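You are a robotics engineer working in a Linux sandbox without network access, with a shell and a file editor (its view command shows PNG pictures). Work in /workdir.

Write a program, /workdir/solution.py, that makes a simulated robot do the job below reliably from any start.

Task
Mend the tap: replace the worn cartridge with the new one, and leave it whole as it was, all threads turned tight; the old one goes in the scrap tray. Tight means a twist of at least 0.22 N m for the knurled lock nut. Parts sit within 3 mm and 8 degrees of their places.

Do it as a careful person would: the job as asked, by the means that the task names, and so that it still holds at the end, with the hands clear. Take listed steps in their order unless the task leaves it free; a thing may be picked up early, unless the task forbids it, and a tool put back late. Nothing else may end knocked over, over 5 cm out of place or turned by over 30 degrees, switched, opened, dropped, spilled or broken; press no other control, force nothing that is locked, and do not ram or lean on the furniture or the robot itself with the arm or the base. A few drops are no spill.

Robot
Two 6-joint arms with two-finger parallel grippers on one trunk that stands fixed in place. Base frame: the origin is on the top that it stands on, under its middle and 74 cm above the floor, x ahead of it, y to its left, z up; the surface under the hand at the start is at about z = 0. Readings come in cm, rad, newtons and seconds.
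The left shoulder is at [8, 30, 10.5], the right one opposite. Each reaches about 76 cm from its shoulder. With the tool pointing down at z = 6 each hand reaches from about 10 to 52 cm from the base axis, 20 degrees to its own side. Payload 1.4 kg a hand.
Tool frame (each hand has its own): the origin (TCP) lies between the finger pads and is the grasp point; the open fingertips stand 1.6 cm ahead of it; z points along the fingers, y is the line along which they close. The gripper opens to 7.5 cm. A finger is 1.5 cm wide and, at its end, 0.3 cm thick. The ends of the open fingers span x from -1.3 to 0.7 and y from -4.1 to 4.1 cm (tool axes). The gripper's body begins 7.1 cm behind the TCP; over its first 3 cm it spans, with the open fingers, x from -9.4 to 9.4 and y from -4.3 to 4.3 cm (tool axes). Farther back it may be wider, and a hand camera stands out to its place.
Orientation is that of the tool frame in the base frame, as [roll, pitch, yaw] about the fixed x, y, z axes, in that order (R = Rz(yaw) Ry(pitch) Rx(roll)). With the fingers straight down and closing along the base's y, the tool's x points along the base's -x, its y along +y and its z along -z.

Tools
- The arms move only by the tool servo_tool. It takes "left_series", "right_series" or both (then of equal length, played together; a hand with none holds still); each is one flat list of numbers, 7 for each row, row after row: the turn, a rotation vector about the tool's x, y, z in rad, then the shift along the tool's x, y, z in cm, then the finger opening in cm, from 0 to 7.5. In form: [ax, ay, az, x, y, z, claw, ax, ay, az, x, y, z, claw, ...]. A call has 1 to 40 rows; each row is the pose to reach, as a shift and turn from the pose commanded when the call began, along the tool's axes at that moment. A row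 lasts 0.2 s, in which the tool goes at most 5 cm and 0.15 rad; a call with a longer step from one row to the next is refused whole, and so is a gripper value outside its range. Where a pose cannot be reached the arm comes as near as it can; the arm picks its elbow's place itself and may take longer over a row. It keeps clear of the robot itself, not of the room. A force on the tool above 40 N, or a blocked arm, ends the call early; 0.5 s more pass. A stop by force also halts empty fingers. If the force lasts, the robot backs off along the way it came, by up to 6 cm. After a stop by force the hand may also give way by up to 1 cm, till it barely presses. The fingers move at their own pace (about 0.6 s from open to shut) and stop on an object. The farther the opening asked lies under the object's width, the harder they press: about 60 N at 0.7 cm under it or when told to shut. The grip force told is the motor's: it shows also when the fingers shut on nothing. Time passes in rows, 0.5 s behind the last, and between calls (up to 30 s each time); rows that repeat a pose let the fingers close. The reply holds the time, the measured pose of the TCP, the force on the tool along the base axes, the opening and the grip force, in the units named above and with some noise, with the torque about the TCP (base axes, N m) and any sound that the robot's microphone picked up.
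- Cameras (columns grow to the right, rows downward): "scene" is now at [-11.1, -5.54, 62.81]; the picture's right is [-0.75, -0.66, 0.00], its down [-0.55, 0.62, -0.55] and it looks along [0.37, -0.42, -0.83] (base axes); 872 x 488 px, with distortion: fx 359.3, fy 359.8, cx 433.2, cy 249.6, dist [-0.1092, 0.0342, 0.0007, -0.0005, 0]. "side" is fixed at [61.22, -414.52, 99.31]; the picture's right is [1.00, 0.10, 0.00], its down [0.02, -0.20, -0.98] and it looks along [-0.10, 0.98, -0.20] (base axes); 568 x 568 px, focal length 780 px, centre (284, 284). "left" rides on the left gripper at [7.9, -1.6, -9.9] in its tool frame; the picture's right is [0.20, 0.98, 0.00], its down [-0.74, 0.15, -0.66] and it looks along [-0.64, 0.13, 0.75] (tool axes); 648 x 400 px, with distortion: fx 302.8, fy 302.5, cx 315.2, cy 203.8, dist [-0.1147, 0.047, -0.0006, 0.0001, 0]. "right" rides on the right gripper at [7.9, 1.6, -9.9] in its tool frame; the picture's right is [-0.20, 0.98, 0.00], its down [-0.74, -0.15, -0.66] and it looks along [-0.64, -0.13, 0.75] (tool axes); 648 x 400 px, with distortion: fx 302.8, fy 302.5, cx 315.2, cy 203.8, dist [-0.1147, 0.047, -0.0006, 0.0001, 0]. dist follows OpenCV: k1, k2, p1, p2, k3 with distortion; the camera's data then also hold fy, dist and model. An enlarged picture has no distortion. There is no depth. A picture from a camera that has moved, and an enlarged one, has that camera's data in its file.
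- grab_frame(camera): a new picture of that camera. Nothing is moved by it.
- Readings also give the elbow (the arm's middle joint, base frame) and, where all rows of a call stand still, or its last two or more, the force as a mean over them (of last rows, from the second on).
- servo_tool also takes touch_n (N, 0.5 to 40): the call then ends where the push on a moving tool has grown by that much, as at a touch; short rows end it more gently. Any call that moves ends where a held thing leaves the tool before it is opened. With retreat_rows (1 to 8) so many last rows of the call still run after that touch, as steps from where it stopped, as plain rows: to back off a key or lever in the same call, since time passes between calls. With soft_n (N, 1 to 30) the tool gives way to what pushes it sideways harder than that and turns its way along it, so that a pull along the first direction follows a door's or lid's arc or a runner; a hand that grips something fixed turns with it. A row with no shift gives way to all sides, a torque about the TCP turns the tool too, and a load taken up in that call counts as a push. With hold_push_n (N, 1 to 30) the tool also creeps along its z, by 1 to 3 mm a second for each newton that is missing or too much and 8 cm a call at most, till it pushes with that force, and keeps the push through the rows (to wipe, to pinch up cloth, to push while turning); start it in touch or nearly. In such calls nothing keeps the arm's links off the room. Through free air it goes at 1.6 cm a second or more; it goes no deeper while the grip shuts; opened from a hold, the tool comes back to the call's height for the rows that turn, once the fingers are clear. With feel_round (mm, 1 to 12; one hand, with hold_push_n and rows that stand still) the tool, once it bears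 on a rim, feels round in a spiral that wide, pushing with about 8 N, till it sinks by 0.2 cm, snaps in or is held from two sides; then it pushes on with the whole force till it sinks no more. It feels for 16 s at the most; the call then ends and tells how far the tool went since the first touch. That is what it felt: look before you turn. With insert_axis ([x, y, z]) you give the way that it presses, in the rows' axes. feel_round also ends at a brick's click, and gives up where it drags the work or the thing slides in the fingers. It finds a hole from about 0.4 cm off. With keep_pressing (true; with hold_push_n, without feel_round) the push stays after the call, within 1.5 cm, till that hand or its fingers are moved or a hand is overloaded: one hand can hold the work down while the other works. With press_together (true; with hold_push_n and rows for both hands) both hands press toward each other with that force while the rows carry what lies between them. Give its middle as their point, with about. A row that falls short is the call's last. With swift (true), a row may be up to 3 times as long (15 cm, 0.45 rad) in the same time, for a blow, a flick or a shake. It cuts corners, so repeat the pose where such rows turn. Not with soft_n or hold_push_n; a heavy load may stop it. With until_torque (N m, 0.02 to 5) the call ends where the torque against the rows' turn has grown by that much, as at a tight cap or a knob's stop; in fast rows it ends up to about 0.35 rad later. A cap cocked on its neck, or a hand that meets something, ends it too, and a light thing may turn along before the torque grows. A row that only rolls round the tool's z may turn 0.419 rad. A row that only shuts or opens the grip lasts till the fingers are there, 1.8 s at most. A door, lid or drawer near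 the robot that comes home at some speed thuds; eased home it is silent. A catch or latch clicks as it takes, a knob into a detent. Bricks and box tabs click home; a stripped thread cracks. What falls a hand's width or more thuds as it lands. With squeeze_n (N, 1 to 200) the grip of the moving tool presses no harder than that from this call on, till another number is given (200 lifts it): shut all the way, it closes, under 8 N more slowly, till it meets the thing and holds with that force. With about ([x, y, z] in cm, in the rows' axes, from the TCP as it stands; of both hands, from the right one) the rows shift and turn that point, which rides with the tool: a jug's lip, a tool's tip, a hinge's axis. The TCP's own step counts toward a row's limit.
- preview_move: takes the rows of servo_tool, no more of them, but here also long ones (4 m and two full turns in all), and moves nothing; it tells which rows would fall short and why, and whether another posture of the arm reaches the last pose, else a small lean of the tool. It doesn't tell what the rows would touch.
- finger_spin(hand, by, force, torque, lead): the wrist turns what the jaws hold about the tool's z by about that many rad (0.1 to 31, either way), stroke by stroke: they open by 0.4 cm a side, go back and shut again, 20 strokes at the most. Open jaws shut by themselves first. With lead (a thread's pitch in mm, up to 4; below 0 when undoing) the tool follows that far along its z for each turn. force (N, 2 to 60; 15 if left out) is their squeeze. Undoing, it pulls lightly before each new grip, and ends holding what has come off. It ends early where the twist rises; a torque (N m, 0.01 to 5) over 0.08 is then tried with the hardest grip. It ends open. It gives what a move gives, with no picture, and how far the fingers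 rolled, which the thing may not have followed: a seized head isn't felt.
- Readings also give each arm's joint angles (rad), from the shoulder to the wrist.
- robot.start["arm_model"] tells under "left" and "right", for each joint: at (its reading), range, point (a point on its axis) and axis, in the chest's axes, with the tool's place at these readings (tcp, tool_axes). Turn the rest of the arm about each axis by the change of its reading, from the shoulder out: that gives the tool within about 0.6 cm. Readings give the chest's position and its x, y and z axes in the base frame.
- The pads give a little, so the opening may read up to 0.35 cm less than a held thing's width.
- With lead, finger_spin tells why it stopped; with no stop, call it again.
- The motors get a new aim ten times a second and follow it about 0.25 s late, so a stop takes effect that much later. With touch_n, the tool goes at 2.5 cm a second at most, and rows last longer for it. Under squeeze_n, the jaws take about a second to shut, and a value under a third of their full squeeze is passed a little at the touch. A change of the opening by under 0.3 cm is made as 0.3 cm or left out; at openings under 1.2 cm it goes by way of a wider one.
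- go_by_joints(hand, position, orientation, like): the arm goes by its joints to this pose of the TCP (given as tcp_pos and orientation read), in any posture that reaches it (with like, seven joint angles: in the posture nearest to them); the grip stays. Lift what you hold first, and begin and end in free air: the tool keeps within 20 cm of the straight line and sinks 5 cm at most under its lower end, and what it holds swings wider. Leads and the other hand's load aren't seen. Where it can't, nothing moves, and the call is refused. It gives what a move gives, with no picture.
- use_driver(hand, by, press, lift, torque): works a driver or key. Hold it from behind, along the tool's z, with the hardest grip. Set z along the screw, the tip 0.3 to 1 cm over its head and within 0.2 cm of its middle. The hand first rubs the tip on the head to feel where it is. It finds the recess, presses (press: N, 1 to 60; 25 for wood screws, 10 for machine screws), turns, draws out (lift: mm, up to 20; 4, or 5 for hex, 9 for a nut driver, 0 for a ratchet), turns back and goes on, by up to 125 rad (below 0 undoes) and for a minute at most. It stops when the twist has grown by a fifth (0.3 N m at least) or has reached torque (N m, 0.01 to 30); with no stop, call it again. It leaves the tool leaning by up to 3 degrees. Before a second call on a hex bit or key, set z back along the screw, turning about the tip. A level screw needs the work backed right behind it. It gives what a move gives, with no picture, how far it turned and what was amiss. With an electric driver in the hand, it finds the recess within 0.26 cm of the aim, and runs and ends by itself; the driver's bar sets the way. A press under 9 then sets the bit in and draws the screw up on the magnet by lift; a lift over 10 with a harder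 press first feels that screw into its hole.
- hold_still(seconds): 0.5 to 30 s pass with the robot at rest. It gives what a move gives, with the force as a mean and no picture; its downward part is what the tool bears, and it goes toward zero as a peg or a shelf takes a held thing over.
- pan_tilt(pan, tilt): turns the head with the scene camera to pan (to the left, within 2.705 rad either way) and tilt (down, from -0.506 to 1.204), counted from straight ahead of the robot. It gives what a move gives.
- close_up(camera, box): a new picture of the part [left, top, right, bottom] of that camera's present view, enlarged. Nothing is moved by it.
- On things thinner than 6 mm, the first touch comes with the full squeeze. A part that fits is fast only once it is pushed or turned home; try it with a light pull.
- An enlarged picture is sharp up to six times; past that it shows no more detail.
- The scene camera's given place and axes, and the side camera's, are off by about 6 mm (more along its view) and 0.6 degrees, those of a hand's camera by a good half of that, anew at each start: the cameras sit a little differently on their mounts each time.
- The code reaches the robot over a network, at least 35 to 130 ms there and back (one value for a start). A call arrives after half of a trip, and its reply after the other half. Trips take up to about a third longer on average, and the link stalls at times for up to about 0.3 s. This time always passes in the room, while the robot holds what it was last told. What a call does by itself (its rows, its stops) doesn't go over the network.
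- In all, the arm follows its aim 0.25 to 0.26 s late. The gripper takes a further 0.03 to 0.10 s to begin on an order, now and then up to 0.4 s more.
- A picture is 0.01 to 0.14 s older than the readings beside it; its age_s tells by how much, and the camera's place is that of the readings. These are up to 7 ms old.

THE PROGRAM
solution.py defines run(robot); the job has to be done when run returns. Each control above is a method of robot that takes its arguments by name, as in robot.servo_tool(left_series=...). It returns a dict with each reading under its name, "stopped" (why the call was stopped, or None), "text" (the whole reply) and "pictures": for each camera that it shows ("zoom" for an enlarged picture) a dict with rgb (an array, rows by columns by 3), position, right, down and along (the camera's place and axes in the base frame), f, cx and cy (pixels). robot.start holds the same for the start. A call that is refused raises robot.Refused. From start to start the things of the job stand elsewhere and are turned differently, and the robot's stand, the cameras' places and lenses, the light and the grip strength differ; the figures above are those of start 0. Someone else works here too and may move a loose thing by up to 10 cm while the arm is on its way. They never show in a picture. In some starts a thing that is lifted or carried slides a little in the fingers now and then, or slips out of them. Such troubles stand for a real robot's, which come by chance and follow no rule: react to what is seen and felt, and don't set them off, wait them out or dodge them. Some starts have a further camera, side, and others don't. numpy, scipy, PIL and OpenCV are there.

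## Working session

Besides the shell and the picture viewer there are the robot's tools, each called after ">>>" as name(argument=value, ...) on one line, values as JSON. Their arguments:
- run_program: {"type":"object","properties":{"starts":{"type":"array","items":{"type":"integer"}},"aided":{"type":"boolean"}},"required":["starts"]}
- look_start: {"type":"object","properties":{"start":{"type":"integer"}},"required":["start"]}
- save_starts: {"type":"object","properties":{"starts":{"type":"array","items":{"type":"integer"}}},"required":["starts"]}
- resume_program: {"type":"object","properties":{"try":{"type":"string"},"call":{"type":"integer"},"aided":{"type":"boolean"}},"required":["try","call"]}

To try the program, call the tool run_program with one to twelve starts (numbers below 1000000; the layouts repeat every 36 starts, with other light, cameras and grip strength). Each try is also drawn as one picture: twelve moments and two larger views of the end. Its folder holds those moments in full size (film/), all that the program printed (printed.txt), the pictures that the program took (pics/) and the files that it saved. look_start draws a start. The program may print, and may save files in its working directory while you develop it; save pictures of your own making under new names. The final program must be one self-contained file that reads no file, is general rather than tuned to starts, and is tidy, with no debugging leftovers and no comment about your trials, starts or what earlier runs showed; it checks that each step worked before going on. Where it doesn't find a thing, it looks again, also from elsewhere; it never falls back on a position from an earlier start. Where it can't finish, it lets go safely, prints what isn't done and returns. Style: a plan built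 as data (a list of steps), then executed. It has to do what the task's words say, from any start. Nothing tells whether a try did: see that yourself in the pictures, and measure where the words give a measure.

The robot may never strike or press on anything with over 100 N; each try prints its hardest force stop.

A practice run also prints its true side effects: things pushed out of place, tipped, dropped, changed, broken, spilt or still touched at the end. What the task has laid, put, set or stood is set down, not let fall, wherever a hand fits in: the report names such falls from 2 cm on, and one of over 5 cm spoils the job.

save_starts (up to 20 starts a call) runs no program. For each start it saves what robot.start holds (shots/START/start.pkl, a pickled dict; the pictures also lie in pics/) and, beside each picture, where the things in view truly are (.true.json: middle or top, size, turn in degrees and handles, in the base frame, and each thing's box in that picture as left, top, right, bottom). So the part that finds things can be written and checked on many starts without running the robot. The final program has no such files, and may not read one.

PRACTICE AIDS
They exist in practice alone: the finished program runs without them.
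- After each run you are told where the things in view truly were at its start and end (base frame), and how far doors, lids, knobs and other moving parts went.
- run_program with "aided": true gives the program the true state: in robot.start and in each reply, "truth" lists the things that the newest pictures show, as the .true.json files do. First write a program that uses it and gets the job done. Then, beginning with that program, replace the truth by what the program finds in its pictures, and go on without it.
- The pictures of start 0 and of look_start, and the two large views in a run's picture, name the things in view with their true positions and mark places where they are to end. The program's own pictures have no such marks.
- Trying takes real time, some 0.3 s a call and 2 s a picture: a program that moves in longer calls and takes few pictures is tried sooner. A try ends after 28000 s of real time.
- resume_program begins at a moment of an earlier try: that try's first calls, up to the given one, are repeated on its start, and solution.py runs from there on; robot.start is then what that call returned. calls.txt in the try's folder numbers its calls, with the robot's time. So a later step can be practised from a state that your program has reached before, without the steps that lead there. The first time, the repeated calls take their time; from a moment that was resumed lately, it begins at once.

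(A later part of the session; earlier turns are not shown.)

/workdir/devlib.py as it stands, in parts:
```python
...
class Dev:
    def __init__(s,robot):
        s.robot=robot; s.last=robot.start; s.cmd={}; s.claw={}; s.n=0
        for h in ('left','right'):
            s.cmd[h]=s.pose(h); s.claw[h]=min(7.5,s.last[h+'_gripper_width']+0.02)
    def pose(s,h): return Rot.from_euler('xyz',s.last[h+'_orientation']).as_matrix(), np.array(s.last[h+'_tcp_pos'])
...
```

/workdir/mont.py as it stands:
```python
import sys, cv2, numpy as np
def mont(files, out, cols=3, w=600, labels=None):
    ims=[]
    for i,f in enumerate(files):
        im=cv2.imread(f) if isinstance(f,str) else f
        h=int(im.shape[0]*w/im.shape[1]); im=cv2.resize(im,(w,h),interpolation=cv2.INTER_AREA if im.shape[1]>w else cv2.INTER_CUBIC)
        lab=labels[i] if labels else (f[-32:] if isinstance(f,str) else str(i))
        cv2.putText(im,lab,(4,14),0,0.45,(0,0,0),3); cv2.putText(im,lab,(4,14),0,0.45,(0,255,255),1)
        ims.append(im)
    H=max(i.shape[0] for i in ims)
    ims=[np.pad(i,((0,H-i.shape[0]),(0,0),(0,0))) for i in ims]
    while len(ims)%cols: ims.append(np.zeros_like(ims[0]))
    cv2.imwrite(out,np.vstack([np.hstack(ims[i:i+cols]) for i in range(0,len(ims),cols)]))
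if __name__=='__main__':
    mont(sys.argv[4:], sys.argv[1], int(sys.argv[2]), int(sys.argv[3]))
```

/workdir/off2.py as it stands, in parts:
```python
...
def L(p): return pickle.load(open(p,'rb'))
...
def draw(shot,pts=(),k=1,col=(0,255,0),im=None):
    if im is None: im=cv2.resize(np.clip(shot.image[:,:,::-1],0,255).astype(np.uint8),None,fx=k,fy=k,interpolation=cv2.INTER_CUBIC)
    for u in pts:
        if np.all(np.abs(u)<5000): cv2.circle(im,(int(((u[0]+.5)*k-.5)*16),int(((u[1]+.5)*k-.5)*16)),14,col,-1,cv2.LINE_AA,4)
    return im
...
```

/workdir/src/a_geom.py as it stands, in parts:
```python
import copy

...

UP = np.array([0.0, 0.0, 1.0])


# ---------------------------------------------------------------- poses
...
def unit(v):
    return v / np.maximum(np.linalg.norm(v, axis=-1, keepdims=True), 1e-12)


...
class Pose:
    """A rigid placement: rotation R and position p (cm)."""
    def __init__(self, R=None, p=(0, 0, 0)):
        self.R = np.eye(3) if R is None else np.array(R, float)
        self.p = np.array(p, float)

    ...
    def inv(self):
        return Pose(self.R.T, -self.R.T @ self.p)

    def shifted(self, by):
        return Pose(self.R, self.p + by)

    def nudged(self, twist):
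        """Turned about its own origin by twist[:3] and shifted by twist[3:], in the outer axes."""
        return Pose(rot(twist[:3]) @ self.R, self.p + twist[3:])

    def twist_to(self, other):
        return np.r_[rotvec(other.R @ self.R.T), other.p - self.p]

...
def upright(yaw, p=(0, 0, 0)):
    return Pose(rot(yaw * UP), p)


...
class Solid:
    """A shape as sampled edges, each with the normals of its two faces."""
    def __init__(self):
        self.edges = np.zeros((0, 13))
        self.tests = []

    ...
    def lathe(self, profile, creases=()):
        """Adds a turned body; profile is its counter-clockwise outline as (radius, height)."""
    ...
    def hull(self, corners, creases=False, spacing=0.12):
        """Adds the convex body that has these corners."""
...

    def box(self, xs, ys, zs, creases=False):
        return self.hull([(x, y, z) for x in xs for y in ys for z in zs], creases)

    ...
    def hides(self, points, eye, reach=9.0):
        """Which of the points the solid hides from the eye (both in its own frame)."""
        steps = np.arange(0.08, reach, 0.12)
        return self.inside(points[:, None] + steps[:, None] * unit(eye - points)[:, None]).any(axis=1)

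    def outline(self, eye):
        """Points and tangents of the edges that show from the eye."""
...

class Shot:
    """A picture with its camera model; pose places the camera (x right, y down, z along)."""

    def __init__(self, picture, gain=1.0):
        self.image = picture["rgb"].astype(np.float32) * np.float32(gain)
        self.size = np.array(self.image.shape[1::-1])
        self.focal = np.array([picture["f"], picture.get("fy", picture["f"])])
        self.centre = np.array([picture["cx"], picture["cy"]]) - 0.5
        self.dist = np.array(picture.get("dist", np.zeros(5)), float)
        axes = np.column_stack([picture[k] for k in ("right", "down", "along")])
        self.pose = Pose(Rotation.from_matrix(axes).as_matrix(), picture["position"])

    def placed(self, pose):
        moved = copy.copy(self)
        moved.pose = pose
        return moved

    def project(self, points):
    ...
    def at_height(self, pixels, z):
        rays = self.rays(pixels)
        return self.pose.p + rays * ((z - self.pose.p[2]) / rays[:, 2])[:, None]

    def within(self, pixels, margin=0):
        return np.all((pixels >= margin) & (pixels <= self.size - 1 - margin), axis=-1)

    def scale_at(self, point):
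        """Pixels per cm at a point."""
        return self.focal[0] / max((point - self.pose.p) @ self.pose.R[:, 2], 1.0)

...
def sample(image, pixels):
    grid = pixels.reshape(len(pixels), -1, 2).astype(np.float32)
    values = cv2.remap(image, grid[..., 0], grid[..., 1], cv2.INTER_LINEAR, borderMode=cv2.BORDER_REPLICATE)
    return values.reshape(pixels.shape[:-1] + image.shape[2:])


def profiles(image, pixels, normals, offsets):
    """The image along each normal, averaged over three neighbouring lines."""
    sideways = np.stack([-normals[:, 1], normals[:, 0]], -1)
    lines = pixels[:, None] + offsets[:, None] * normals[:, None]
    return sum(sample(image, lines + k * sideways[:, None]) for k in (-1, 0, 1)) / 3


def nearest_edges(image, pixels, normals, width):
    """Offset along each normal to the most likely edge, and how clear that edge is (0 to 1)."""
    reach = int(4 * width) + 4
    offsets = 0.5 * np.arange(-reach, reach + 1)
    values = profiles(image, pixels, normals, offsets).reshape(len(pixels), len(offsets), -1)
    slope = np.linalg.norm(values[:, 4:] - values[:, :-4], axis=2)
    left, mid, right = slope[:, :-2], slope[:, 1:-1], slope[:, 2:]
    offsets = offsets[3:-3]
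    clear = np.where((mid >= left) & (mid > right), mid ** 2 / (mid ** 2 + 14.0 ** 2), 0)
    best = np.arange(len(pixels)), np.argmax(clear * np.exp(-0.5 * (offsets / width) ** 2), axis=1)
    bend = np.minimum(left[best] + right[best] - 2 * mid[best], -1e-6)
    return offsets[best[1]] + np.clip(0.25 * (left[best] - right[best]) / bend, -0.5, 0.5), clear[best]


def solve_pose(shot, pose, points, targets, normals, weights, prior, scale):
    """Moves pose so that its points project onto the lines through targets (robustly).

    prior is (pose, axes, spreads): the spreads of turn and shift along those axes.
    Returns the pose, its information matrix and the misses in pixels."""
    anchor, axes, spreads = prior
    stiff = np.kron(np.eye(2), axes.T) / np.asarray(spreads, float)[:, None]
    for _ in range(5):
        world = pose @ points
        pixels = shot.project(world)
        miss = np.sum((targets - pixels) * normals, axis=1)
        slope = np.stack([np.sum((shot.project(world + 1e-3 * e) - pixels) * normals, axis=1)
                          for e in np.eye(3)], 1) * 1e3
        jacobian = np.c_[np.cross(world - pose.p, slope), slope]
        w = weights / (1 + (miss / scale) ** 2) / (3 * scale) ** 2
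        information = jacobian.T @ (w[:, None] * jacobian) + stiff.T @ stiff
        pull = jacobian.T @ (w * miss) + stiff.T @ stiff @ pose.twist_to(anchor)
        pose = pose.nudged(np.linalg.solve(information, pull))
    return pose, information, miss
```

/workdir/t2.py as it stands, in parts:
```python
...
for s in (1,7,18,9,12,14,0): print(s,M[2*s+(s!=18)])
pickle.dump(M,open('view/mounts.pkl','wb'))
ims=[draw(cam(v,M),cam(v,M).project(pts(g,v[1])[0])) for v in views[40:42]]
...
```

View /workdir/view/a.png

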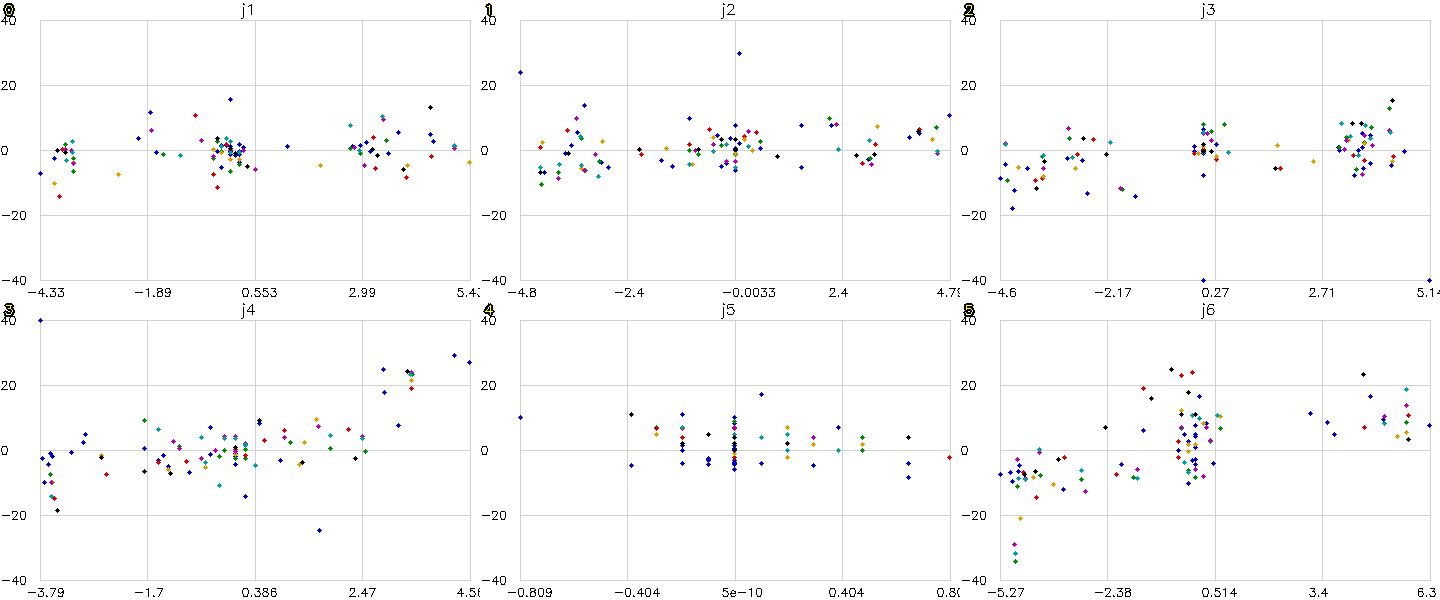

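```bash
cd /workdir; python3 - <<'E'
s=open('src/a_geom.py').read()
a=s.index('def nearest_edges'); b=s.index('def solve_pose')
s=s[:a]+'''def nearest_edges(image, pixels, normals, width, levels=None):
    """Offset along each normal to the most likely edge, and how clear that edge is (0 to 1).

    With levels, only a fall from above the first to below the second counts."""
    reach = int(4 * width) + 8
    offsets = 0.5 * np.arange(-reach, reach + 1)
    values = profiles(image, pixels, normals, offsets).reshape(len(pixels), len(offsets), -1)
    slope = np.linalg.norm(values[:, 7:-3] - values[:, 3:-7], axis=2)
    left, mid, right = slope[:, :-2], slope[:, 1:-1], slope[:, 2:]
    offsets = offsets[6:-6]
    clear = np.where((mid >= left) & (mid > right), mid ** 2 / (mid ** 2 + 14.0 ** 2), 0)
    if levels:
        clear *= (values[:, :-12, 0] > levels[0]) & (values[:, 12:, 0] < levels[1])
    best = np.arange(len(pixels)), np.argmax(clear * np.exp(-0.5 * (offsets / width) ** 2), axis=1)
    bend = np.minimum(left[best] + right[best] - 2 * mid[best], -1e-6)
    return offsets[best[1]] + np.clip(0.25 * (left[best] - right[best]) / bend, -0.5, 0.5), clear[best]


'''+s[b:]
s=s.replace('''    def __init__(self, picture, gain=1.0):
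        self.image = picture["rgb"].astype(np.float32) * np.float32(gain)
''','''    def __init__(self, picture, gain=None):
        self.gain = white_balance(picture["rgb"]) if gain is None else gain
        self.image = picture["rgb"].astype(np.float32) * self.gain
''')
s=s.replace('''class Shot:
''','''def white_balance(rgb):
    """The channel gains that bring the bench top, the commonest bluish colour, to BENCH_COLOUR."""
    pixels = rgb[::3, ::3].reshape(-1, 3).astype(np.float32) + 1
    blueness = np.log(pixels[:, 2] / pixels[:, 0])
    bench = (pixels[:, 1] > 50) & (blueness > 0.08) & (blueness < 0.8)
    return BENCH_COLOUR / np.median(pixels[bench], axis=0) if bench.mean() > 0.05 else np.ones(3, np.float32)


class Shot:
''')
s=s.replace("UP = np.array([0.0, 0.0, 1.0])\n","UP = np.array([0.0, 0.0, 1.0])\nBENCH_COLOUR = np.array([100, 128, 150], np.float32)\n")
open('src/a_geom.py','w').write(s)
E
cat > src/c_see.py <<'E'


# ---------------------------------------------------------------- the tap's board

def board_outline(eye, spacing=0.3):
    """Points, tangents and outward directions along the board's silhouette, in the tap's frame."""
    a, b, thickness = BOARD
    corners = np.array([(a, b), (-a, b), (-a, -b), (a, -b), (a, b)])
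    rows = []
    for p, q in zip(corners[:-1], corners[1:]):
        along = unit(q - p)
        out = np.array([along[1], -along[0]])
        z = 0.0 if (eye[:2] - p) @ out > 0 else thickness
        rows += [np.r_[p + t * (q - p), z, along, 0, out, 0]
                 for t in np.linspace(0.04, 0.96, int(np.abs(q - p).round().max() / spacing))]
    return np.split(np.array(rows), 3, axis=1)


def find_dots(shot, point, colour):
    """Centres of the red (colour 0) or blue (colour 2) spots that are as large as a dot at point."""
    image = shot.image
    excess = image[..., colour] - image[..., 1 - colour // 2]
    strength = excess / (2 * image[..., colour] - excess + 30)
    count, labels, stats, _ = cv2.connectedComponentsWithStats((strength > 0.36).astype(np.uint8))
    area = shot.scale_at(point) ** 2
    centres = []
    for i in range(1, count):
        x, y, w, h, size = stats[i]
        corners = np.array([(x, y), (x + w, y + h)])
        if 0.1 * area < size < 1.3 * area and size > 0.5 * w * h and shot.within(corners, 3).all():
            box = np.s_[y - 2:y + h + 2, x - 2:x + w + 2]
            weight = np.clip(1.6 * excess[box] / np.median(excess[box][labels[box] == i]) - 0.4, 0, 1)
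            moments = cv2.moments(weight.astype(np.float32))
            centres.append((x - 2 + moments["m10"] / moments["m00"], y - 2 + moments["m01"] / moments["m00"]))
    return np.array(centres).reshape(-1, 2)


def board_marks(shot, warmth, dots, pose, width):
    """Pairs the board's edges and dots with the picture: points, targets, normals, weights."""
    points, tangents, _ = board_outline(pose.inv() @ shot.pose.p)
    pixels, normals = shot.normals(pose @ points, tangents @ pose.R.T)
    offsets, clear = nearest_edges(warmth, pixels, -normals, width, levels=(20, -6))
    marks = [points, pixels - offsets[:, None] * normals, normals, clear * shot.within(pixels, 4)]
    for point, found in zip(BODY_DOTS, dots):
        gaps = np.linalg.norm(found - shot.project(pose @ point), axis=1)
        if len(gaps) and gaps.min() < 3 * width:
            extra = [point] * 2, [found[gaps.argmin()]] * 2, np.eye(2), [30.0] * 2
            marks = [np.concatenate(pair) for pair in zip(marks, extra)]
    return marks


def sight_board(shot, guess, spreads, reach):
    """Fits the tap's board and dots; guess may be reach cm off. Returns a Fit."""
    warmth = shot.image[..., 0] - shot.image[..., 2]
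    dots = [find_dots(shot, guess @ point, colour) for point, colour in zip(BODY_DOTS, (0, 2))]
    points, _, out = board_outline(guess.inv() @ shot.pose.p, 0.8)
    steps = np.arange(-reach, reach + 0.01, 0.25)
    shifts = np.array([(x, y, 0) for x in steps for y in steps])[:, None]
    sign = np.clip(warmth / 15, -1, 1)
    trials = []
    for yaw in np.arange(-2, 3) * 0.015 * reach:
        turned = guess.nudged(np.r_[yaw * UP, 0, 0, 0])
        inner, outer = (shot.project(turned @ (points + d * out) + shifts) for d in (-0.35, 0.35))
        scores = (np.minimum(sample(sign, inner), -sample(sign, outer)).clip(0) * shot.within(inner)).sum(1)
        trials.append((scores.max(), turned.shifted(shifts[scores.argmax(), 0])))
    pose = max(trials, key=lambda trial: trial[0])[1]
    for width in np.maximum(np.array([0.6, 0.3, 0.15, 0.1]) * shot.scale_at(pose.p), 1.2):
        marks = board_marks(shot, warmth, dots, pose, width)
        pose, information, miss = solve_pose(shot, pose, *marks, (guess, np.eye(3), spreads), width / 4)
    weights = marks[3] * (np.abs(miss) < 0.3 * width + 0.5)
    return Fit(pose, information, weights.sum() / 300)


# ---------------------------------------------------------------- the fingers

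def sight_fingers(shot, opening):
    """Where the tool's frame lies, from its fingers' outline; shot is placed in the supposed frame."""
    rows = []
    for side in (-1, 1):
        corners = (FINGER_OUTLINE + [0, opening / 2, 0]) * [1, side, 1]
        for a, b, count in zip(corners[:-1], corners[1:], (12, 3, 6, 6, 10)):
            rows += [np.r_[a + t * (b - a), -side * unit(b - a)] for t in np.linspace(0.2, 0.8, count)]
    points, tangents = np.split(np.array(rows), 2, axis=1)
    pixels, normals = shot.normals(points, tangents)
    scale = shot.scale_at(np.zeros(3))
    steps = np.arange(-0.9, 0.91, 0.04) * scale
    shifts = np.array([(x, y) for x in steps for y in steps])[:, None]
    light = np.minimum(shot.image.max(axis=2), 90)
    contrast = sample(light, pixels + shifts + 0.1 * scale * normals) - sample(light, pixels + shifts - 0.1 * scale * normals)
    pose = Pose(p=shot.pose.R[:, :2] @ shifts[contrast.sum(axis=1).argmax(), 0] / scale)
    for width in np.array([0.15, 0.08, 0.05]) * scale:
        pixels, normals = shot.normals(pose @ points, tangents @ pose.R.T)
        offsets, clear = nearest_edges(shot.image, pixels, normals, width)
        prior = Pose(), np.eye(3), [0.003] * 3 + [0.3] * 3
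        pose, information, miss = solve_pose(shot, pose, points, pixels + offsets[:, None] * normals, normals,
                                             clear, prior, width / 4)
    return Fit(pose, information, np.mean(clear * (np.abs(miss) < 0.03 * scale)))
E
cat > src/b_parts.py <<'E'


# ---------------------------------------------------------------- what the things look like

Fit = collections.namedtuple("Fit", "pose information support")

BOARD = np.array([4.5, 10.0, 0.6])
BODY_DOTS = np.array([(0, 7.5, 3.6), (0, -7.5, 3.6)])
FINGER_OUTLINE = np.array([(0.63, 0.63, -0.5), (0.604, 0.278, 1.575), (0.604, 0, 1.575),
                           (-0.47, 0, 1.585), (-1.665, 0, 0.3), (-4.135, 0.16, -2.5)])
E
sed -i 's/^import copy/import collections\nimport copy/' src/a_geom.py
cat > t4.py <<'E'
from off2 import *
import off2, time
V=[]
for s,T in [(1,(23.5,-10)),(7,(23.5,-20)),(18,(13.5,10)),(9,(23.5,-10)),(12,(23.5,-10)),(14,(23.5,-20))]:
    for k in range(7): V.append((f'010_start{s}/shot_a{k}',T))
for f in ['004_start0/shot_a%d'%i for i in range(8)]+['007_start0/shot_'+t for t in 'abdefgh']+['009_start0/shot_'+t for t in 'abefgijk']+['011_start0/shot_seat%d'%i for i in range(4)]: V.append((f,(23.5,-10)))
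S=[];t=time.time()
for f,T in V:
    sh=Shot(L(f'runs/{f}.pkl')); fit=sight_board(sh,upright(0,(*T,0)),[.1]*3+[2]*3,4); S.append([sh,fit.pose,f,fit.support])
print((time.time()-t)/len(V),np.array([s[3] for s in S]).round(2))
pickle.dump(S,open('view/tapviews.pkl','wb'))
S=[s for s in S if s[3]>.3]
for it in range(3):
    O=[]
    for sh,pose,f,_ in S:
        dots=[find_dots(sh,pose@p,c) for p,c in zip(BODY_DOTS,(0,2))]
        O.append(board_marks(sh,sh.image[...,0]-sh.image[...,2],dots,pose,1.5))
    B0=BOARD.copy()
    def pts(g,P):
        P=P.copy(); d=P[:,2]>2; top=(P[:,2]>.1)&~d; bot=P[:,2]<.1
        P[top]*=[g[0]/B0[0],g[1]/B0[1],g[2]/B0[2]]; P[bot]*=[g[3]/B0[0],10/B0[1],1]
        P[d]=np.c_[np.full(d.sum(),g[6]),np.sign(P[d,1])*g[4],np.full(d.sum(),g[5])]; return P
    def res(g,x,i):
        P,U,N,W=O[i]; return ((S[i][0].project(S[i][1].nudged(x)@pts(g,P))-U)*N).sum(1)*np.sqrt(W)
    g=np.array([4.5,10,.6,4.5,7.5,3.6,0]); X=np.zeros((len(S),6))
    for k in range(6):
        H=np.zeros((7,7));b=np.zeros(7);keep=[]
        for i in range(len(S)):
            r=res(g,X[i],i); w=1/(1+(r/np.sqrt(O[i][3]+1e-9)/.3)**2)
            Jg=np.stack([(res(g+1e-4*e,X[i],i)-r)/1e-4 for e in np.eye(7)],1); Jx=np.stack([(res(g,X[i]+1e-5*e,i)-r)/1e-5 for e in np.eye(6)],1)
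            A=np.linalg.inv(Jx.T@(w[:,None]*Jx)+np.eye(6)*1e-3); Bm=Jx.T@(w[:,None]*Jg); bx=Jx.T@(w*r)
            H+=Jg.T@(w[:,None]*Jg)-Bm.T@A@Bm; b+=Jg.T@(w*r)-Bm.T@A@bx; keep.append((A,Bm,bx))
        dg=-np.linalg.solve(H,b); g+=dg
        for i,(A,Bm,bx) in enumerate(keep): X[i]-=A@(bx+Bm@dg)
    print(g,np.sqrt(np.diag(np.linalg.inv(H)))*.3,np.median(np.concatenate([np.abs(res(g,X[i],i))[O[i][3]>.3] for i in range(len(S))])))
    for i in range(len(S)): S[i][1]=S[i][1].nudged(X[i])
    BOARD[2]=g[2]; BODY_DOTS[:,2]=g[5]
E
python3 t4.py
```

```text
0.07907529153685638 [0.74 0.64 0.53 0.68 0.64 0.77 0.73 0.77 0.66 0.52 0.72 0.71 0.77 0.75 0.64 0.61 0.52 0.72 0.59 0.68 0.7  0.77 0.66 0.52 0.73 0.62 0.77 0.73 0.78 0.64 0.53 0.71 0.66 0.77 0.76 0.76 0.64 0.53 0.75
 0.62 0.74 0.76 0.77 0.7  0.76 0.45 0.72 0.68 0.62 0.5  0.8  0.66 0.76 0.72 0.74 0.8  0.62 0.71 0.66 0.83 0.72 0.75 0.81 0.83 0.67 0.62 0.76 0.48 0.73]
[4.497 9.988 0.468 4.476 7.506 3.358 0.001] [0.011 0.009 0.009 0.01  0.006 0.009 0.01 ] 0.07031015131242535
[4.495 9.986 0.468 4.476 7.505 3.357 0.001] [0.011 0.01  0.009 0.01  0.007 0.009 0.01 ] 0.06737184611149169
[4.494 9.985 0.468 4.476 7.505 3.356 0.   ] [0.011 0.01  0.009 0.01  0.007 0.009 0.01 ] 0.06817361161495783
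```

```bash
cd /workdir; sed -i 's/^BOARD = .*/BOARD = np.array([4.49, 9.99, 0.47])/; s/^BODY_DOTS = .*/BODY_DOTS = np.array([(0, 7.505, 3.357), (0, -7.505, 3.357)])/' src/b_parts.py
cat >> src/c_see.py <<'E'


# ---------------------------------------------------------------- parts

def edge_field(shot, blur):
    """Per pixel, how much an edge there runs along or across, as the cosine and sine of twice its angle."""
    smooth = cv2.GaussianBlur(shot.image, (0, 0), 0.8)
    gx, gy = (cv2.Sobel(smooth, cv2.CV_32F, k, 1 - k) / 8 for k in (1, 0))
    xx, yy, xy = (gx * gx).sum(axis=2), (gy * gy).sum(axis=2), (gx * gy).sum(axis=2)
    return cv2.GaussianBlur(np.dstack([xx - yy, 2 * xy]) / (xx + yy + 6.0 ** 2)[..., None], (0, 0), blur)


def seen_outline(shot, solid, pose, screens):
    """The solid's outline (own frame) that lies in the picture and behind none of the screens."""
    points, tangents = solid.outline(pose.inv() @ shot.pose.p)
    shown = shot.within(shot.project(pose @ points), 3)
    for place, screen in screens:
        shown &= ~screen.hides(place.inv() @ (pose @ points), place.inv() @ shot.pose.p)
    return points[shown], tangents[shown]


def edge_scores(shot, field, pose, outline, shifts):
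    """How well the outline follows edges, for each shift of the pose."""
    points, tangents = pose @ outline[0], outline[1] @ pose.R.T
    if len(points) < 10:
        return np.zeros(len(shifts))
    normals = shot.normals(points, tangents)[1]
    doubled = np.c_[normals[:, 0] ** 2 - normals[:, 1] ** 2, 2 * normals[:, 0] * normals[:, 1]]
    return np.sum(sample(field, shot.project(points + shifts[:, None])) * doubled, axis=2).mean(axis=1)


def refine(shot, solid, pose, prior, screens=(), widths=(0.12, 0.07, 0.04, 0.03)):
    """Draws the solid's outline onto the nearest edges; widths (cm) say how far these may be."""
    scale = shot.scale_at(pose.p)
    for width in np.maximum(np.array(widths) * scale, 0.9):
        points, tangents = seen_outline(shot, solid, pose, screens)
        if len(points) < 20:
            return Fit(pose, np.eye(6), 0.0)
        pixels, normals = shot.normals(pose @ points, tangents @ pose.R.T)
        offsets, clear = nearest_edges(shot.image, pixels, normals, width)
        pose, information, miss = solve_pose(shot, pose, points, pixels + offsets[:, None] * normals, normals,
                                             clear, prior, width / 2)
    return Fit(pose, information, np.mean(clear * (np.abs(miss) < width)))
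E
cat > t5.py <<'E'
from off2 import *
def toolshot(p,h='right'):
    read=p['read']; s=Shot(p); T=Pose(Rotation.from_euler('xyz',read[h+'_orientation']).as_matrix(),read[h+'_tcp_pos'])
    s=s.placed(T.inv()@s.pose); return s.placed(s.pose.shifted([.165,-.067,.11]))
S={7.5:toolshot(L('runs/009_start0/shot_k.pkl')),2.29:toolshot(L('runs/012_start0/shot_held.pkl'))}
obs={'oc':[(7.5,1,563,303),(2.29,1,459,317),(7.5,-1,108,372),(2.29,-1,188,362)]}
for k,o in obs.items():
    f=lambda v:np.concatenate([S[w].project([v[0],s*(w/2+v[1]),v[2]])-np.array([x,y]) for w,s,x,y in o])
    r=least_squares(f,[0,2,-5]); print(k,r.x,r.fun.round(1))
ims=[]
for w,sh in S.items():
    F=Solid()
    for sg in(-1,1):
        F.hull((np.array([(.65,0,1.6),(.65,.3,1.6),(-.5,0,1.6),(-.5,.3,1.6),(.65,.7,-.7),(-1.7,0,.3),(-2.6,.7,-.7),(.65,0,-.7),(-2.6,0,-.7)])+[0,w/2,0])*[1,sg,1])
        F.hull((np.array([(.65,.7,-.7),(-2.6,.7,-.7),(.65,0,-.7),(-2.6,0,-.7),(.65,0,-7),(.65,2.9,-5.5),(.65,2.9,-7),(-7,0,-7),(-7,2.9,-7)])+[0,w/2,0])*[1,sg,1])
    p,t=F.outline(sh.pose.p); sh.image=255*(sh.image/255)**.6; ims.append(draw(sh,sh.project(p)))
mont(ims,'view/a.png',2,800)
E
python3 t5.py
```

```text
oc [ 0.542  2.514 -6.43 ] [  5.6   9.3   0.2  11.   -0.1 -15.9   3.4  -9.7]
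```

View /workdir/view/a.png

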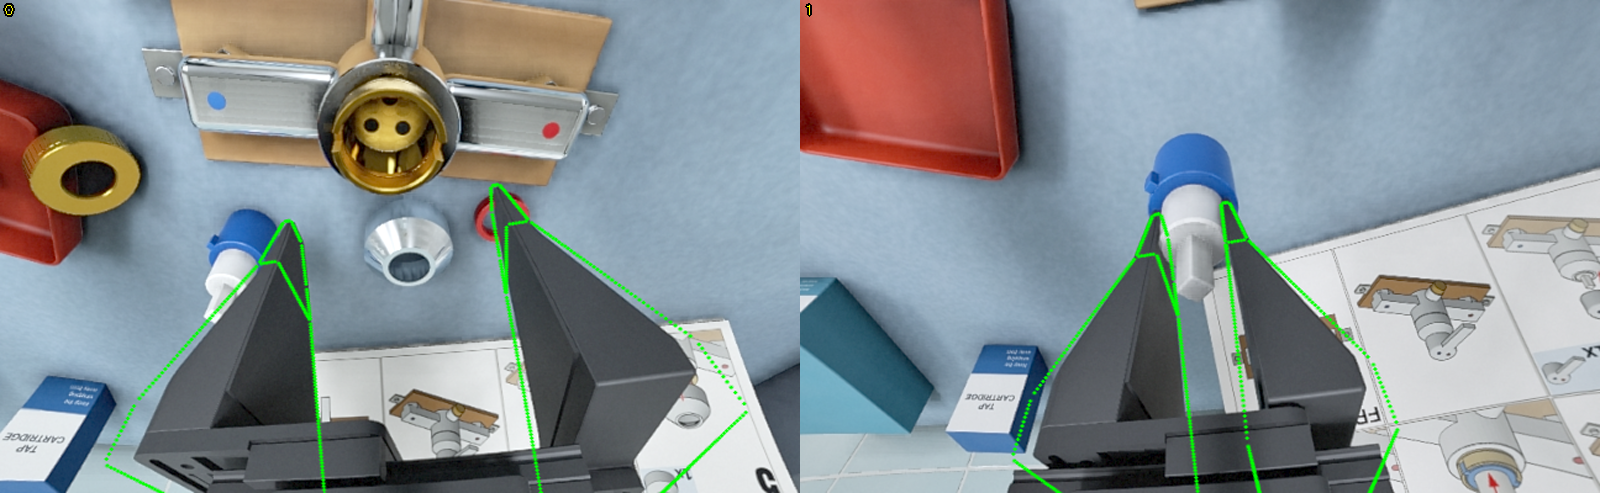

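```bash
cd /workdir; cat >> src/b_parts.py <<'E'


def fingers_solid(opening):
    solid = Solid()
    waist = [(x, y, -0.7) for x in (0.65, -2.6) for y in (0, 0.7)]
    tip = [(x, y, 1.62) for x in (0.65, -0.5) for y in (0, 0.32)] + [(-1.7, 0, 0.3)]
    root = [(x, y, -7.1) for x in (0.65, -7) for y in (0, 2.5)] + [(0.65, 2.5, -5.4)]
    for side in (-1, 1):
        for corners in (tip + waist, waist + root):
            solid.hull((np.array(corners) + [0, opening / 2, 0]) * [1, side, 1], spacing=0.6)
    return solid.box((-9.4, 2.2), (-6.5, 6.5), (-10, -7.1), spacing=0.6)
E
sed -i 's/def box(self, xs, ys, zs, creases=False):/def box(self, xs, ys, zs, creases=False, spacing=0.12):/; s/for z in zs\], creases)/for z in zs], creases, spacing)/' src/a_geom.py
cat > pba.py <<'E'
from off2 import *
MOUNT=pickle.load(open('view/mounts.pkl','rb'))
def view(f,start=0,h='right'):
    p=L(f'runs/{f}.pkl'); read=p['read']; s=Shot(p); T=Pose(Rotation.from_euler('xyz',read[h+'_orientation']).as_matrix(),read[h+'_tcp_pos'])
    c=Pose((T.inv()@s.pose).R,[7.9,1.64 if h=='right' else -1.64,-9.94]).nudged(MOUNT[2*start+(h=='right')])
    return s, s.pose@c.inv(), read[h+'_gripper_width']
def coarse(sh,solid,pose,reach,yaws,screens):
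    sc=sh.scale_at(pose.p); 
    for r,st in ((reach,.15),(.2,.04)):
        F=edge_field(sh,st*sc*.7); g=np.arange(-r,r+.01,st); sf=np.array([(x,y,0) for x in g for y in g]); best=[]
        for y in yaws:
            q=pose.nudged(np.r_[y*UP,0,0,0]); o=seen_outline(sh,solid,q,screens); s=edge_scores(sh,F,q,o,sf); best.append((s.max(),q.shifted(sf[s.argmax()]),sf[s.argmax()]))
        b=max(best,key=lambda t:t[0]); pose=pose.shifted(b[2])
    return b[1]
def ba(build,g,views,free,iters=3,widths=(.06,.04,.03,.025)):
    """views: [shot,pose,prior,screens]"""
    g=dict(g); free=free.split()
    for it,wd in enumerate(widths):
        solid=build(**g); J=[]
        for k in free:
            e=1e-4
            s2=build(**{**g,k:g[k]+e})
            if s2.edges.shape!=solid.edges.shape: e=-e; s2=build(**{**g,k:g[k]+e})
            d=(s2.edges[:,:3]-solid.edges[:,:3])/e
            if np.abs(d).max()>20:
                from scipy.spatial import cKDTree
                j=cKDTree(s2.edges[:,[0,1,2,6,7,8]]*[1,1,1,0,0,0]).query(solid.edges[:,[0,1,2,6,7,8]]*[1,1,1,0,0,0])[1]; d=(s2.edges[j,:3]-solid.edges[:,:3])/e; d[np.abs(d).max(1)>20]=0
            J.append(d)
        J=np.stack(J,2); H=np.eye(len(free))/.1**2; b=np.zeros(len(free)); sup=[]
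        from scipy.spatial import cKDTree
        tree=cKDTree(solid.edges[:,:3])
        for v in views:
            sh,pose,prior,scr=v; fit=refine(sh,solid,pose,prior,scr,widths=(wd*2,wd,wd)); pose=v[1]=fit.pose; sup.append(fit.support)
            P,T=seen_outline(sh,solid,pose,scr); idx=tree.query(P)[1]; u,n=sh.normals(pose@P,T@pose.R.T); width=max(wd*sh.scale_at(pose.p),.9)
            o,c=nearest_edges(sh.image,u,n,width); W=pose@P
            sl=np.stack([((sh.project(W+1e-3*e)-u)*n).sum(1) for e in np.eye(3)],1)*1e3
            Jx=np.c_[np.cross(W-pose.p,sl),sl]; Jg=np.einsum('ni,nik->nk',sl@pose.R,J[idx]); w=c/(1+(o/(width/2))**2)/(width)**2
            st=np.kron(np.eye(2),prior[1].T)/np.asarray(prior[2],float)[:,None]
            A=np.linalg.inv(Jx.T@(w[:,None]*Jx)+st.T@st); Bm=Jx.T@(w[:,None]*Jg); bx=Jx.T@(w*o)+st.T@st@pose.twist_to(prior[0])
            H+=Jg.T@(w[:,None]*Jg)-Bm.T@A@Bm; b+=Jg.T@(w*o)-Bm.T@A@bx
        dg=np.linalg.solve(H,b)
        for k,d in zip(free,dg): g[k]+=1.3*d
    print({k:round(v,3) for k,v in g.items()},'\nsd',np.sqrt(np.diag(np.linalg.inv(H))),'\nsupport',np.round(sup,2))
    return g
def show(solid,views,out='view/a.png',cols=4,w=460,pad=25):
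    ims=[]
    for sh,pose,prior,scr in views:
        u=sh.project(pose@seen_outline(sh,solid,pose,scr)[0]); c=(u.min(0)+u.max(0))/2; r=(u.max(0)-u.min(0)).max()*.56; k=w/(2*r)
        M=np.array([[k,0,w/2-k*c[0]],[0,k,w/2-k*c[1]]]); im=cv2.warpAffine(np.clip(255*(sh.image[:,:,::-1]/255)**.75,0,255).astype(np.uint8),M,(w,w),flags=cv2.INTER_CUBIC)
        for p in u@M[:,:2].T+M[:,2]: cv2.circle(im,(int(p[0]*16),int(p[1]*16)),16,(0,255,0),-1,cv2.LINE_AA,4)
        ims.append(im)
    mont(ims,out,cols,w)
E
cat > t6.py <<'E'
from pba import *
def cart(r,c,h1,c1,rn,h2,c2,s,top,lx,lw,l0,l1):
    S=Solid().lathe([(0,0),(r-c,0),(r,c),(r,h1-c1),(r-c1,h1),(rn,h1),(rn,h2-c2),(rn-c2,h2),(0,h2)],creases=(5,))
    S.box((-s,s),(-s,s),(h2-.1,top)); 
    for sg in(-1,1): S.box((-lw,lw),(sg*1.6,sg*lx),(l0,l1))
    return S
g=dict(r=1.75,c=.15,h1=3.5,c1=.05,rn=1.2,h2=5.6,c2=.08,s=.48,top=7.6,lx=2.05,lw=.2,l0=2.8,l1=3.3)
S=cart(**g); V=[]
def blue(sh):
    im=sh.image; m=((im[...,2]-im[...,0])/(im[...,2]+im[...,0]+30)>.42).astype(np.uint8); n,lab,st,c=cv2.connectedComponentsWithStats(m)
    i=1+np.argmax(st[1:,4]*np.exp(-np.sum((c[1:]-sh.size/2)**2,1)/200**2)); return sh.at_height(c[i],1.7)[0]
for f,s,h in [(f'012_start0/shot_car{i}z',0,'right') for i in range(6)]+[('010_start1/shot_f7.5',1,'right'),('010_start18/shot_f7.5',18,'left')]:
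    sh,T,w=view(f,s,h); scr=[(T,fingers_solid(w))]; p=blue(sh); p[2]=0
    pose=coarse(sh,S,upright(0,p),1,np.arange(12)*np.pi/12,scr); pr=(pose,np.eye(3),[.1,.1,1,2,2,2])
    pose=refine(sh,S,pose,pr,scr,widths=(.25,.2,.15,.1,.07)).pose; V.append([sh,pose,pr,scr])
g=ba(cart,g,V,'c h1 c1 rn h2 c2 s top lx lw l0 l1',widths=(.08,.06,.05,.04,.03,.025,.025))
show(cart(**g),V)
E
time python3 t6.py
```

```text
{'r': 1.75, 'c': np.float64(0.14), 'h1': np.float64(3.507), 'c1': np.float64(0.114), 'rn': np.float64(1.201), 'h2': np.float64(5.66), 'c2': np.float64(0.11), 's': np.float64(0.447), 'top': np.float64(7.616), 'lx': np.float64(2.021), 'lw': np.float64(0.167), 'l0': np.float64(2.745), 'l1': np.float64(3.302)} 
sd [0.05  0.043 0.019 0.002 0.07  0.069 0.002 0.048 0.006 0.009 0.05  0.049] 
support [0.78 0.88 0.87 0.85 0.78 0.4  0.73 0.84]
real	0m6.615s
user	0m6.606s
sys	0m0.163s
```

View /workdir/view/a.png

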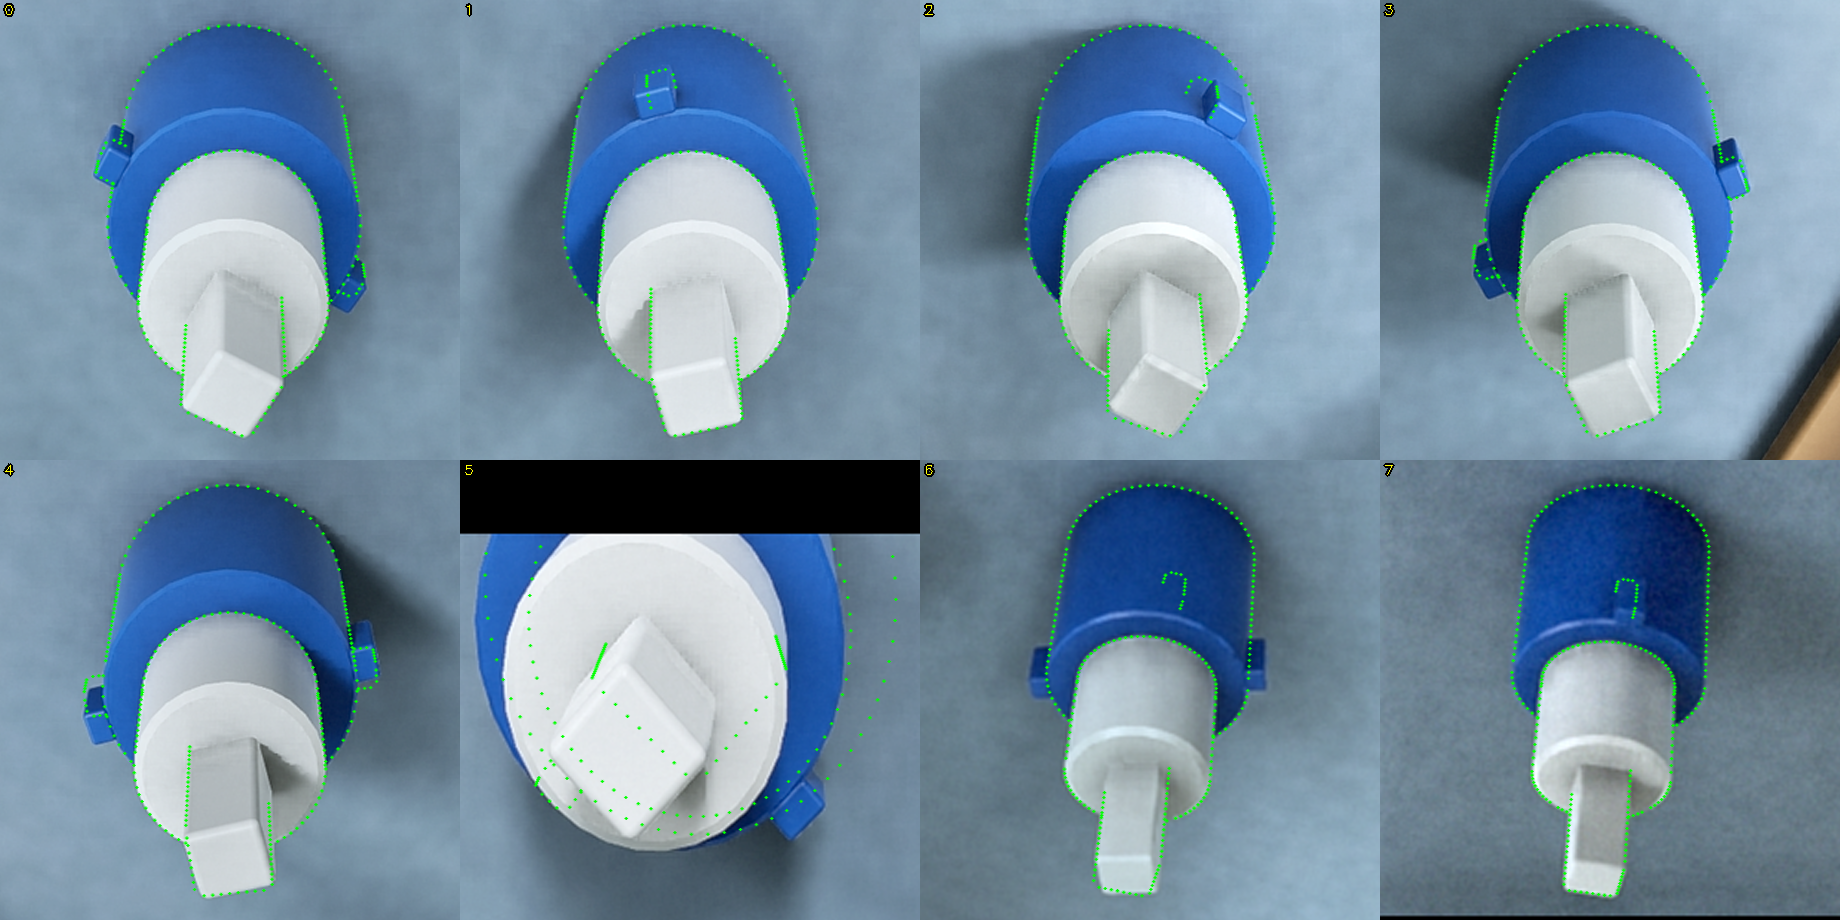

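```bash
cd /workdir; cat >> src/c_see.py <<'E'


def find_turn(shot, keys, pose, screens):
    """Turns pose about its own axis, by up to a quarter turn, to where the keys' edges show best."""
    field = edge_field(shot, max(0.025 * shot.scale_at(pose.p), 0.6))
    trials = []
    for yaw in np.radians(np.arange(-90, 90, 3)):
        turned = pose @ upright(yaw)
        outline = seen_outline(shot, keys, turned, screens)
        trials.append((edge_scores(shot, field, turned, outline, np.zeros((1, 3)))[0] * len(outline[0]), turned))
    return max(trials, key=lambda trial: trial[0])[1]
E
python3 - <<'E'
s=open('t6.py').read()
a=s.index('def cart'); b=s.index('def blue')
s=s[:a]+'''def body(S,r,c,h1,c1,rn,h2,c2,**k): return S.lathe([(0,0),(r-c,0),(r,c),(r,h1-c1),(r-c1,h1),(rn,h1),(rn,h2-c2),(rn-c2,h2),(0,h2)],creases=(5,))
def keys(S,h2,s,cs,top,lx,lw,l0,l1,**k):
    S.hull([(x*a,y*b,z) for x in(-1,1) for y in(-1,1) for a,b,z in[(s,s-cs,h2-.1),(s-cs,s,h2-.1),(s,s-cs,top-cs),(s-cs,s,top-cs),(s-cs,s-cs,top)]],spacing=.08)
    for sg in(-1,1): S.box((-lw,lw),(sg*1.6,sg*lx),(l0,l1),spacing=.06)
    return S
def cart(**g): return keys(body(Solid(),**g),**g)
g=dict(r=1.75,c=.12,h1=3.5,c1=.11,rn=1.2,h2=5.65,c2=.11,s=.47,cs=.05,top=7.6,lx=2.03,lw=.19,l0=2.85,l1=3.35)
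S=body(Solid(),**g); K=keys(Solid(),**g); C=cart(**g); V=[]
'''+s[b:]
s=s.replace("range(6)]","range(5)]").replace("np.arange(12)*np.pi/12","[0]").replace("; V.append(","; pose=find_turn(sh,K,pose,scr+[(pose,S)]); pr=(pose,)+pr[1:]; V.append(").replace("c2 s top","c2 s cs top").replace(".08,.06,.05,.04,",".05,.04,.03,.03,")
s=s.replace("show(cart(**g),V)","show(cart(**g),V,w=400); print(np.degrees([v[1].yaw for v in V]))")
open('t6.py','w').write(s)
E
sed -i 's/k:round(v,3)/k:round(float(v),3)/' pba.py; python3 t6.py
```

```text
{'r': 1.75, 'c': 0.137, 'h1': 3.49, 'c1': 0.105, 'rn': 1.202, 'h2': 5.738, 'c2': 0.206, 's': 0.475, 'cs': 0.103, 'top': 7.641, 'lx': 2.03, 'lw': 0.092, 'l0': 2.68, 'l1': 3.437} 
sd [0.049 0.043 0.018 0.002 0.07  0.069 0.003 0.008 0.047 0.004 0.008 0.046 0.045] 
support [0.75 0.79 0.84 0.82 0.79 0.78 0.8 ]
[-37.005 -51.616 -33.093 -45.929 -46.347  17.877  86.421]
```

View /workdir/view/a.png

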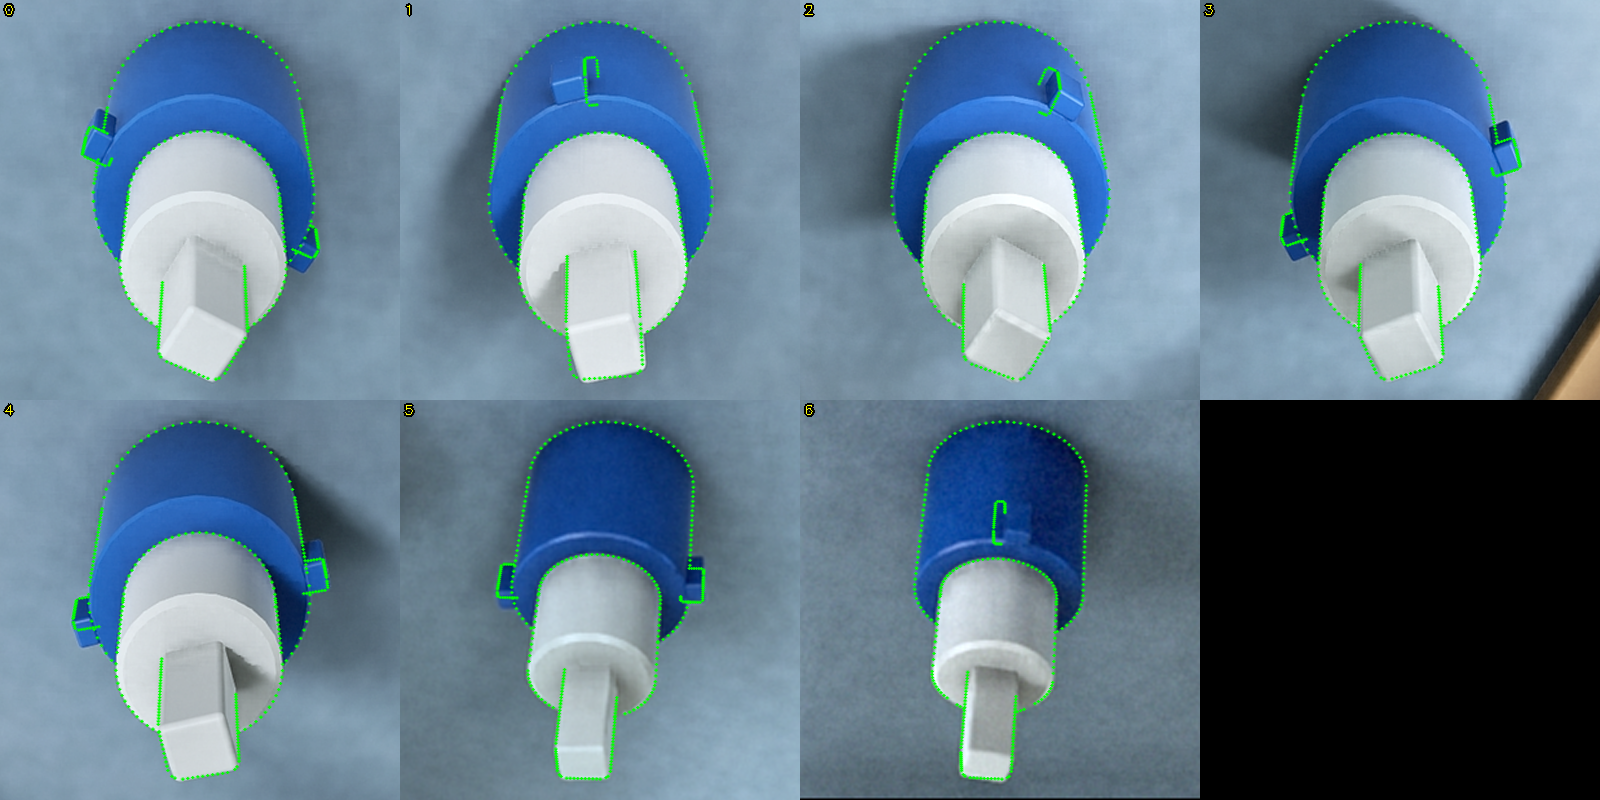

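```bash
cd /workdir; sed -i 's/lx=2.03,lw=.19,l0=2.85,l1=3.35/lx=2.05,lw=.26,l0=2.7,l1=3.35/; s/s=.47,cs=.05/s=.475,cs=.06/; s/c2 s cs top/s cs/; s/h2 s cs/s cs/; s/show(cart(\*\*g),V,w=400)/show(cart(**g),V[:6],w=400,cols=3)/' t6.py; python3 t6.py; grep -A3 -o '"name": "new cartridge"[^}]*' shots/{0,1,18}/pics/*scene.true.json | cut -c1-160
```

```text
{'r': 1.75, 'c': 0.187, 'h1': 3.494, 'c1': 0.085, 'rn': 1.202, 'h2': 5.65, 'c2': 0.11, 's': 0.442, 'cs': 0.024, 'top': 7.6, 'lx': 2.043, 'lw': 0.232, 'l0': 2.657, 'l1': 3.485} 
sd [0.024 0.01  0.015 0.002 0.003 0.01  0.004 0.004 0.016 0.013] 
support [0.84 0.85 0.75 0.87 0.81 0.83 0.85]
[-41.63  -41.892 -28.997 -41.324 -41.632  22.84   74.991]
shots/0/pics/000_scene.true.json:"name": "new cartridge", "centre": [33.4, -18.2, 3.8], "size": [4.1, 3.5, 7.6], "yaw": 48.0, "tilt": 0, "foot_top_z": [0.0, 7.6
--
shots/1/pics/000_scene.true.json:"name": "new cartridge", "centre": [34.4, -18.8, 3.8], "size": [4.1, 3.5, 7.6], "yaw": -64.0, "tilt": 0, "foot_top_z": [0.0, 7.
--
shots/18/pics/000_scene.true.json:"name": "new cartridge", "centre": [29.1, 13.3, 3.8], "size": [4.1, 3.5, 7.6], "yaw": 166.0, "tilt": 0, "foot_top_z": [0.0, 7.
```

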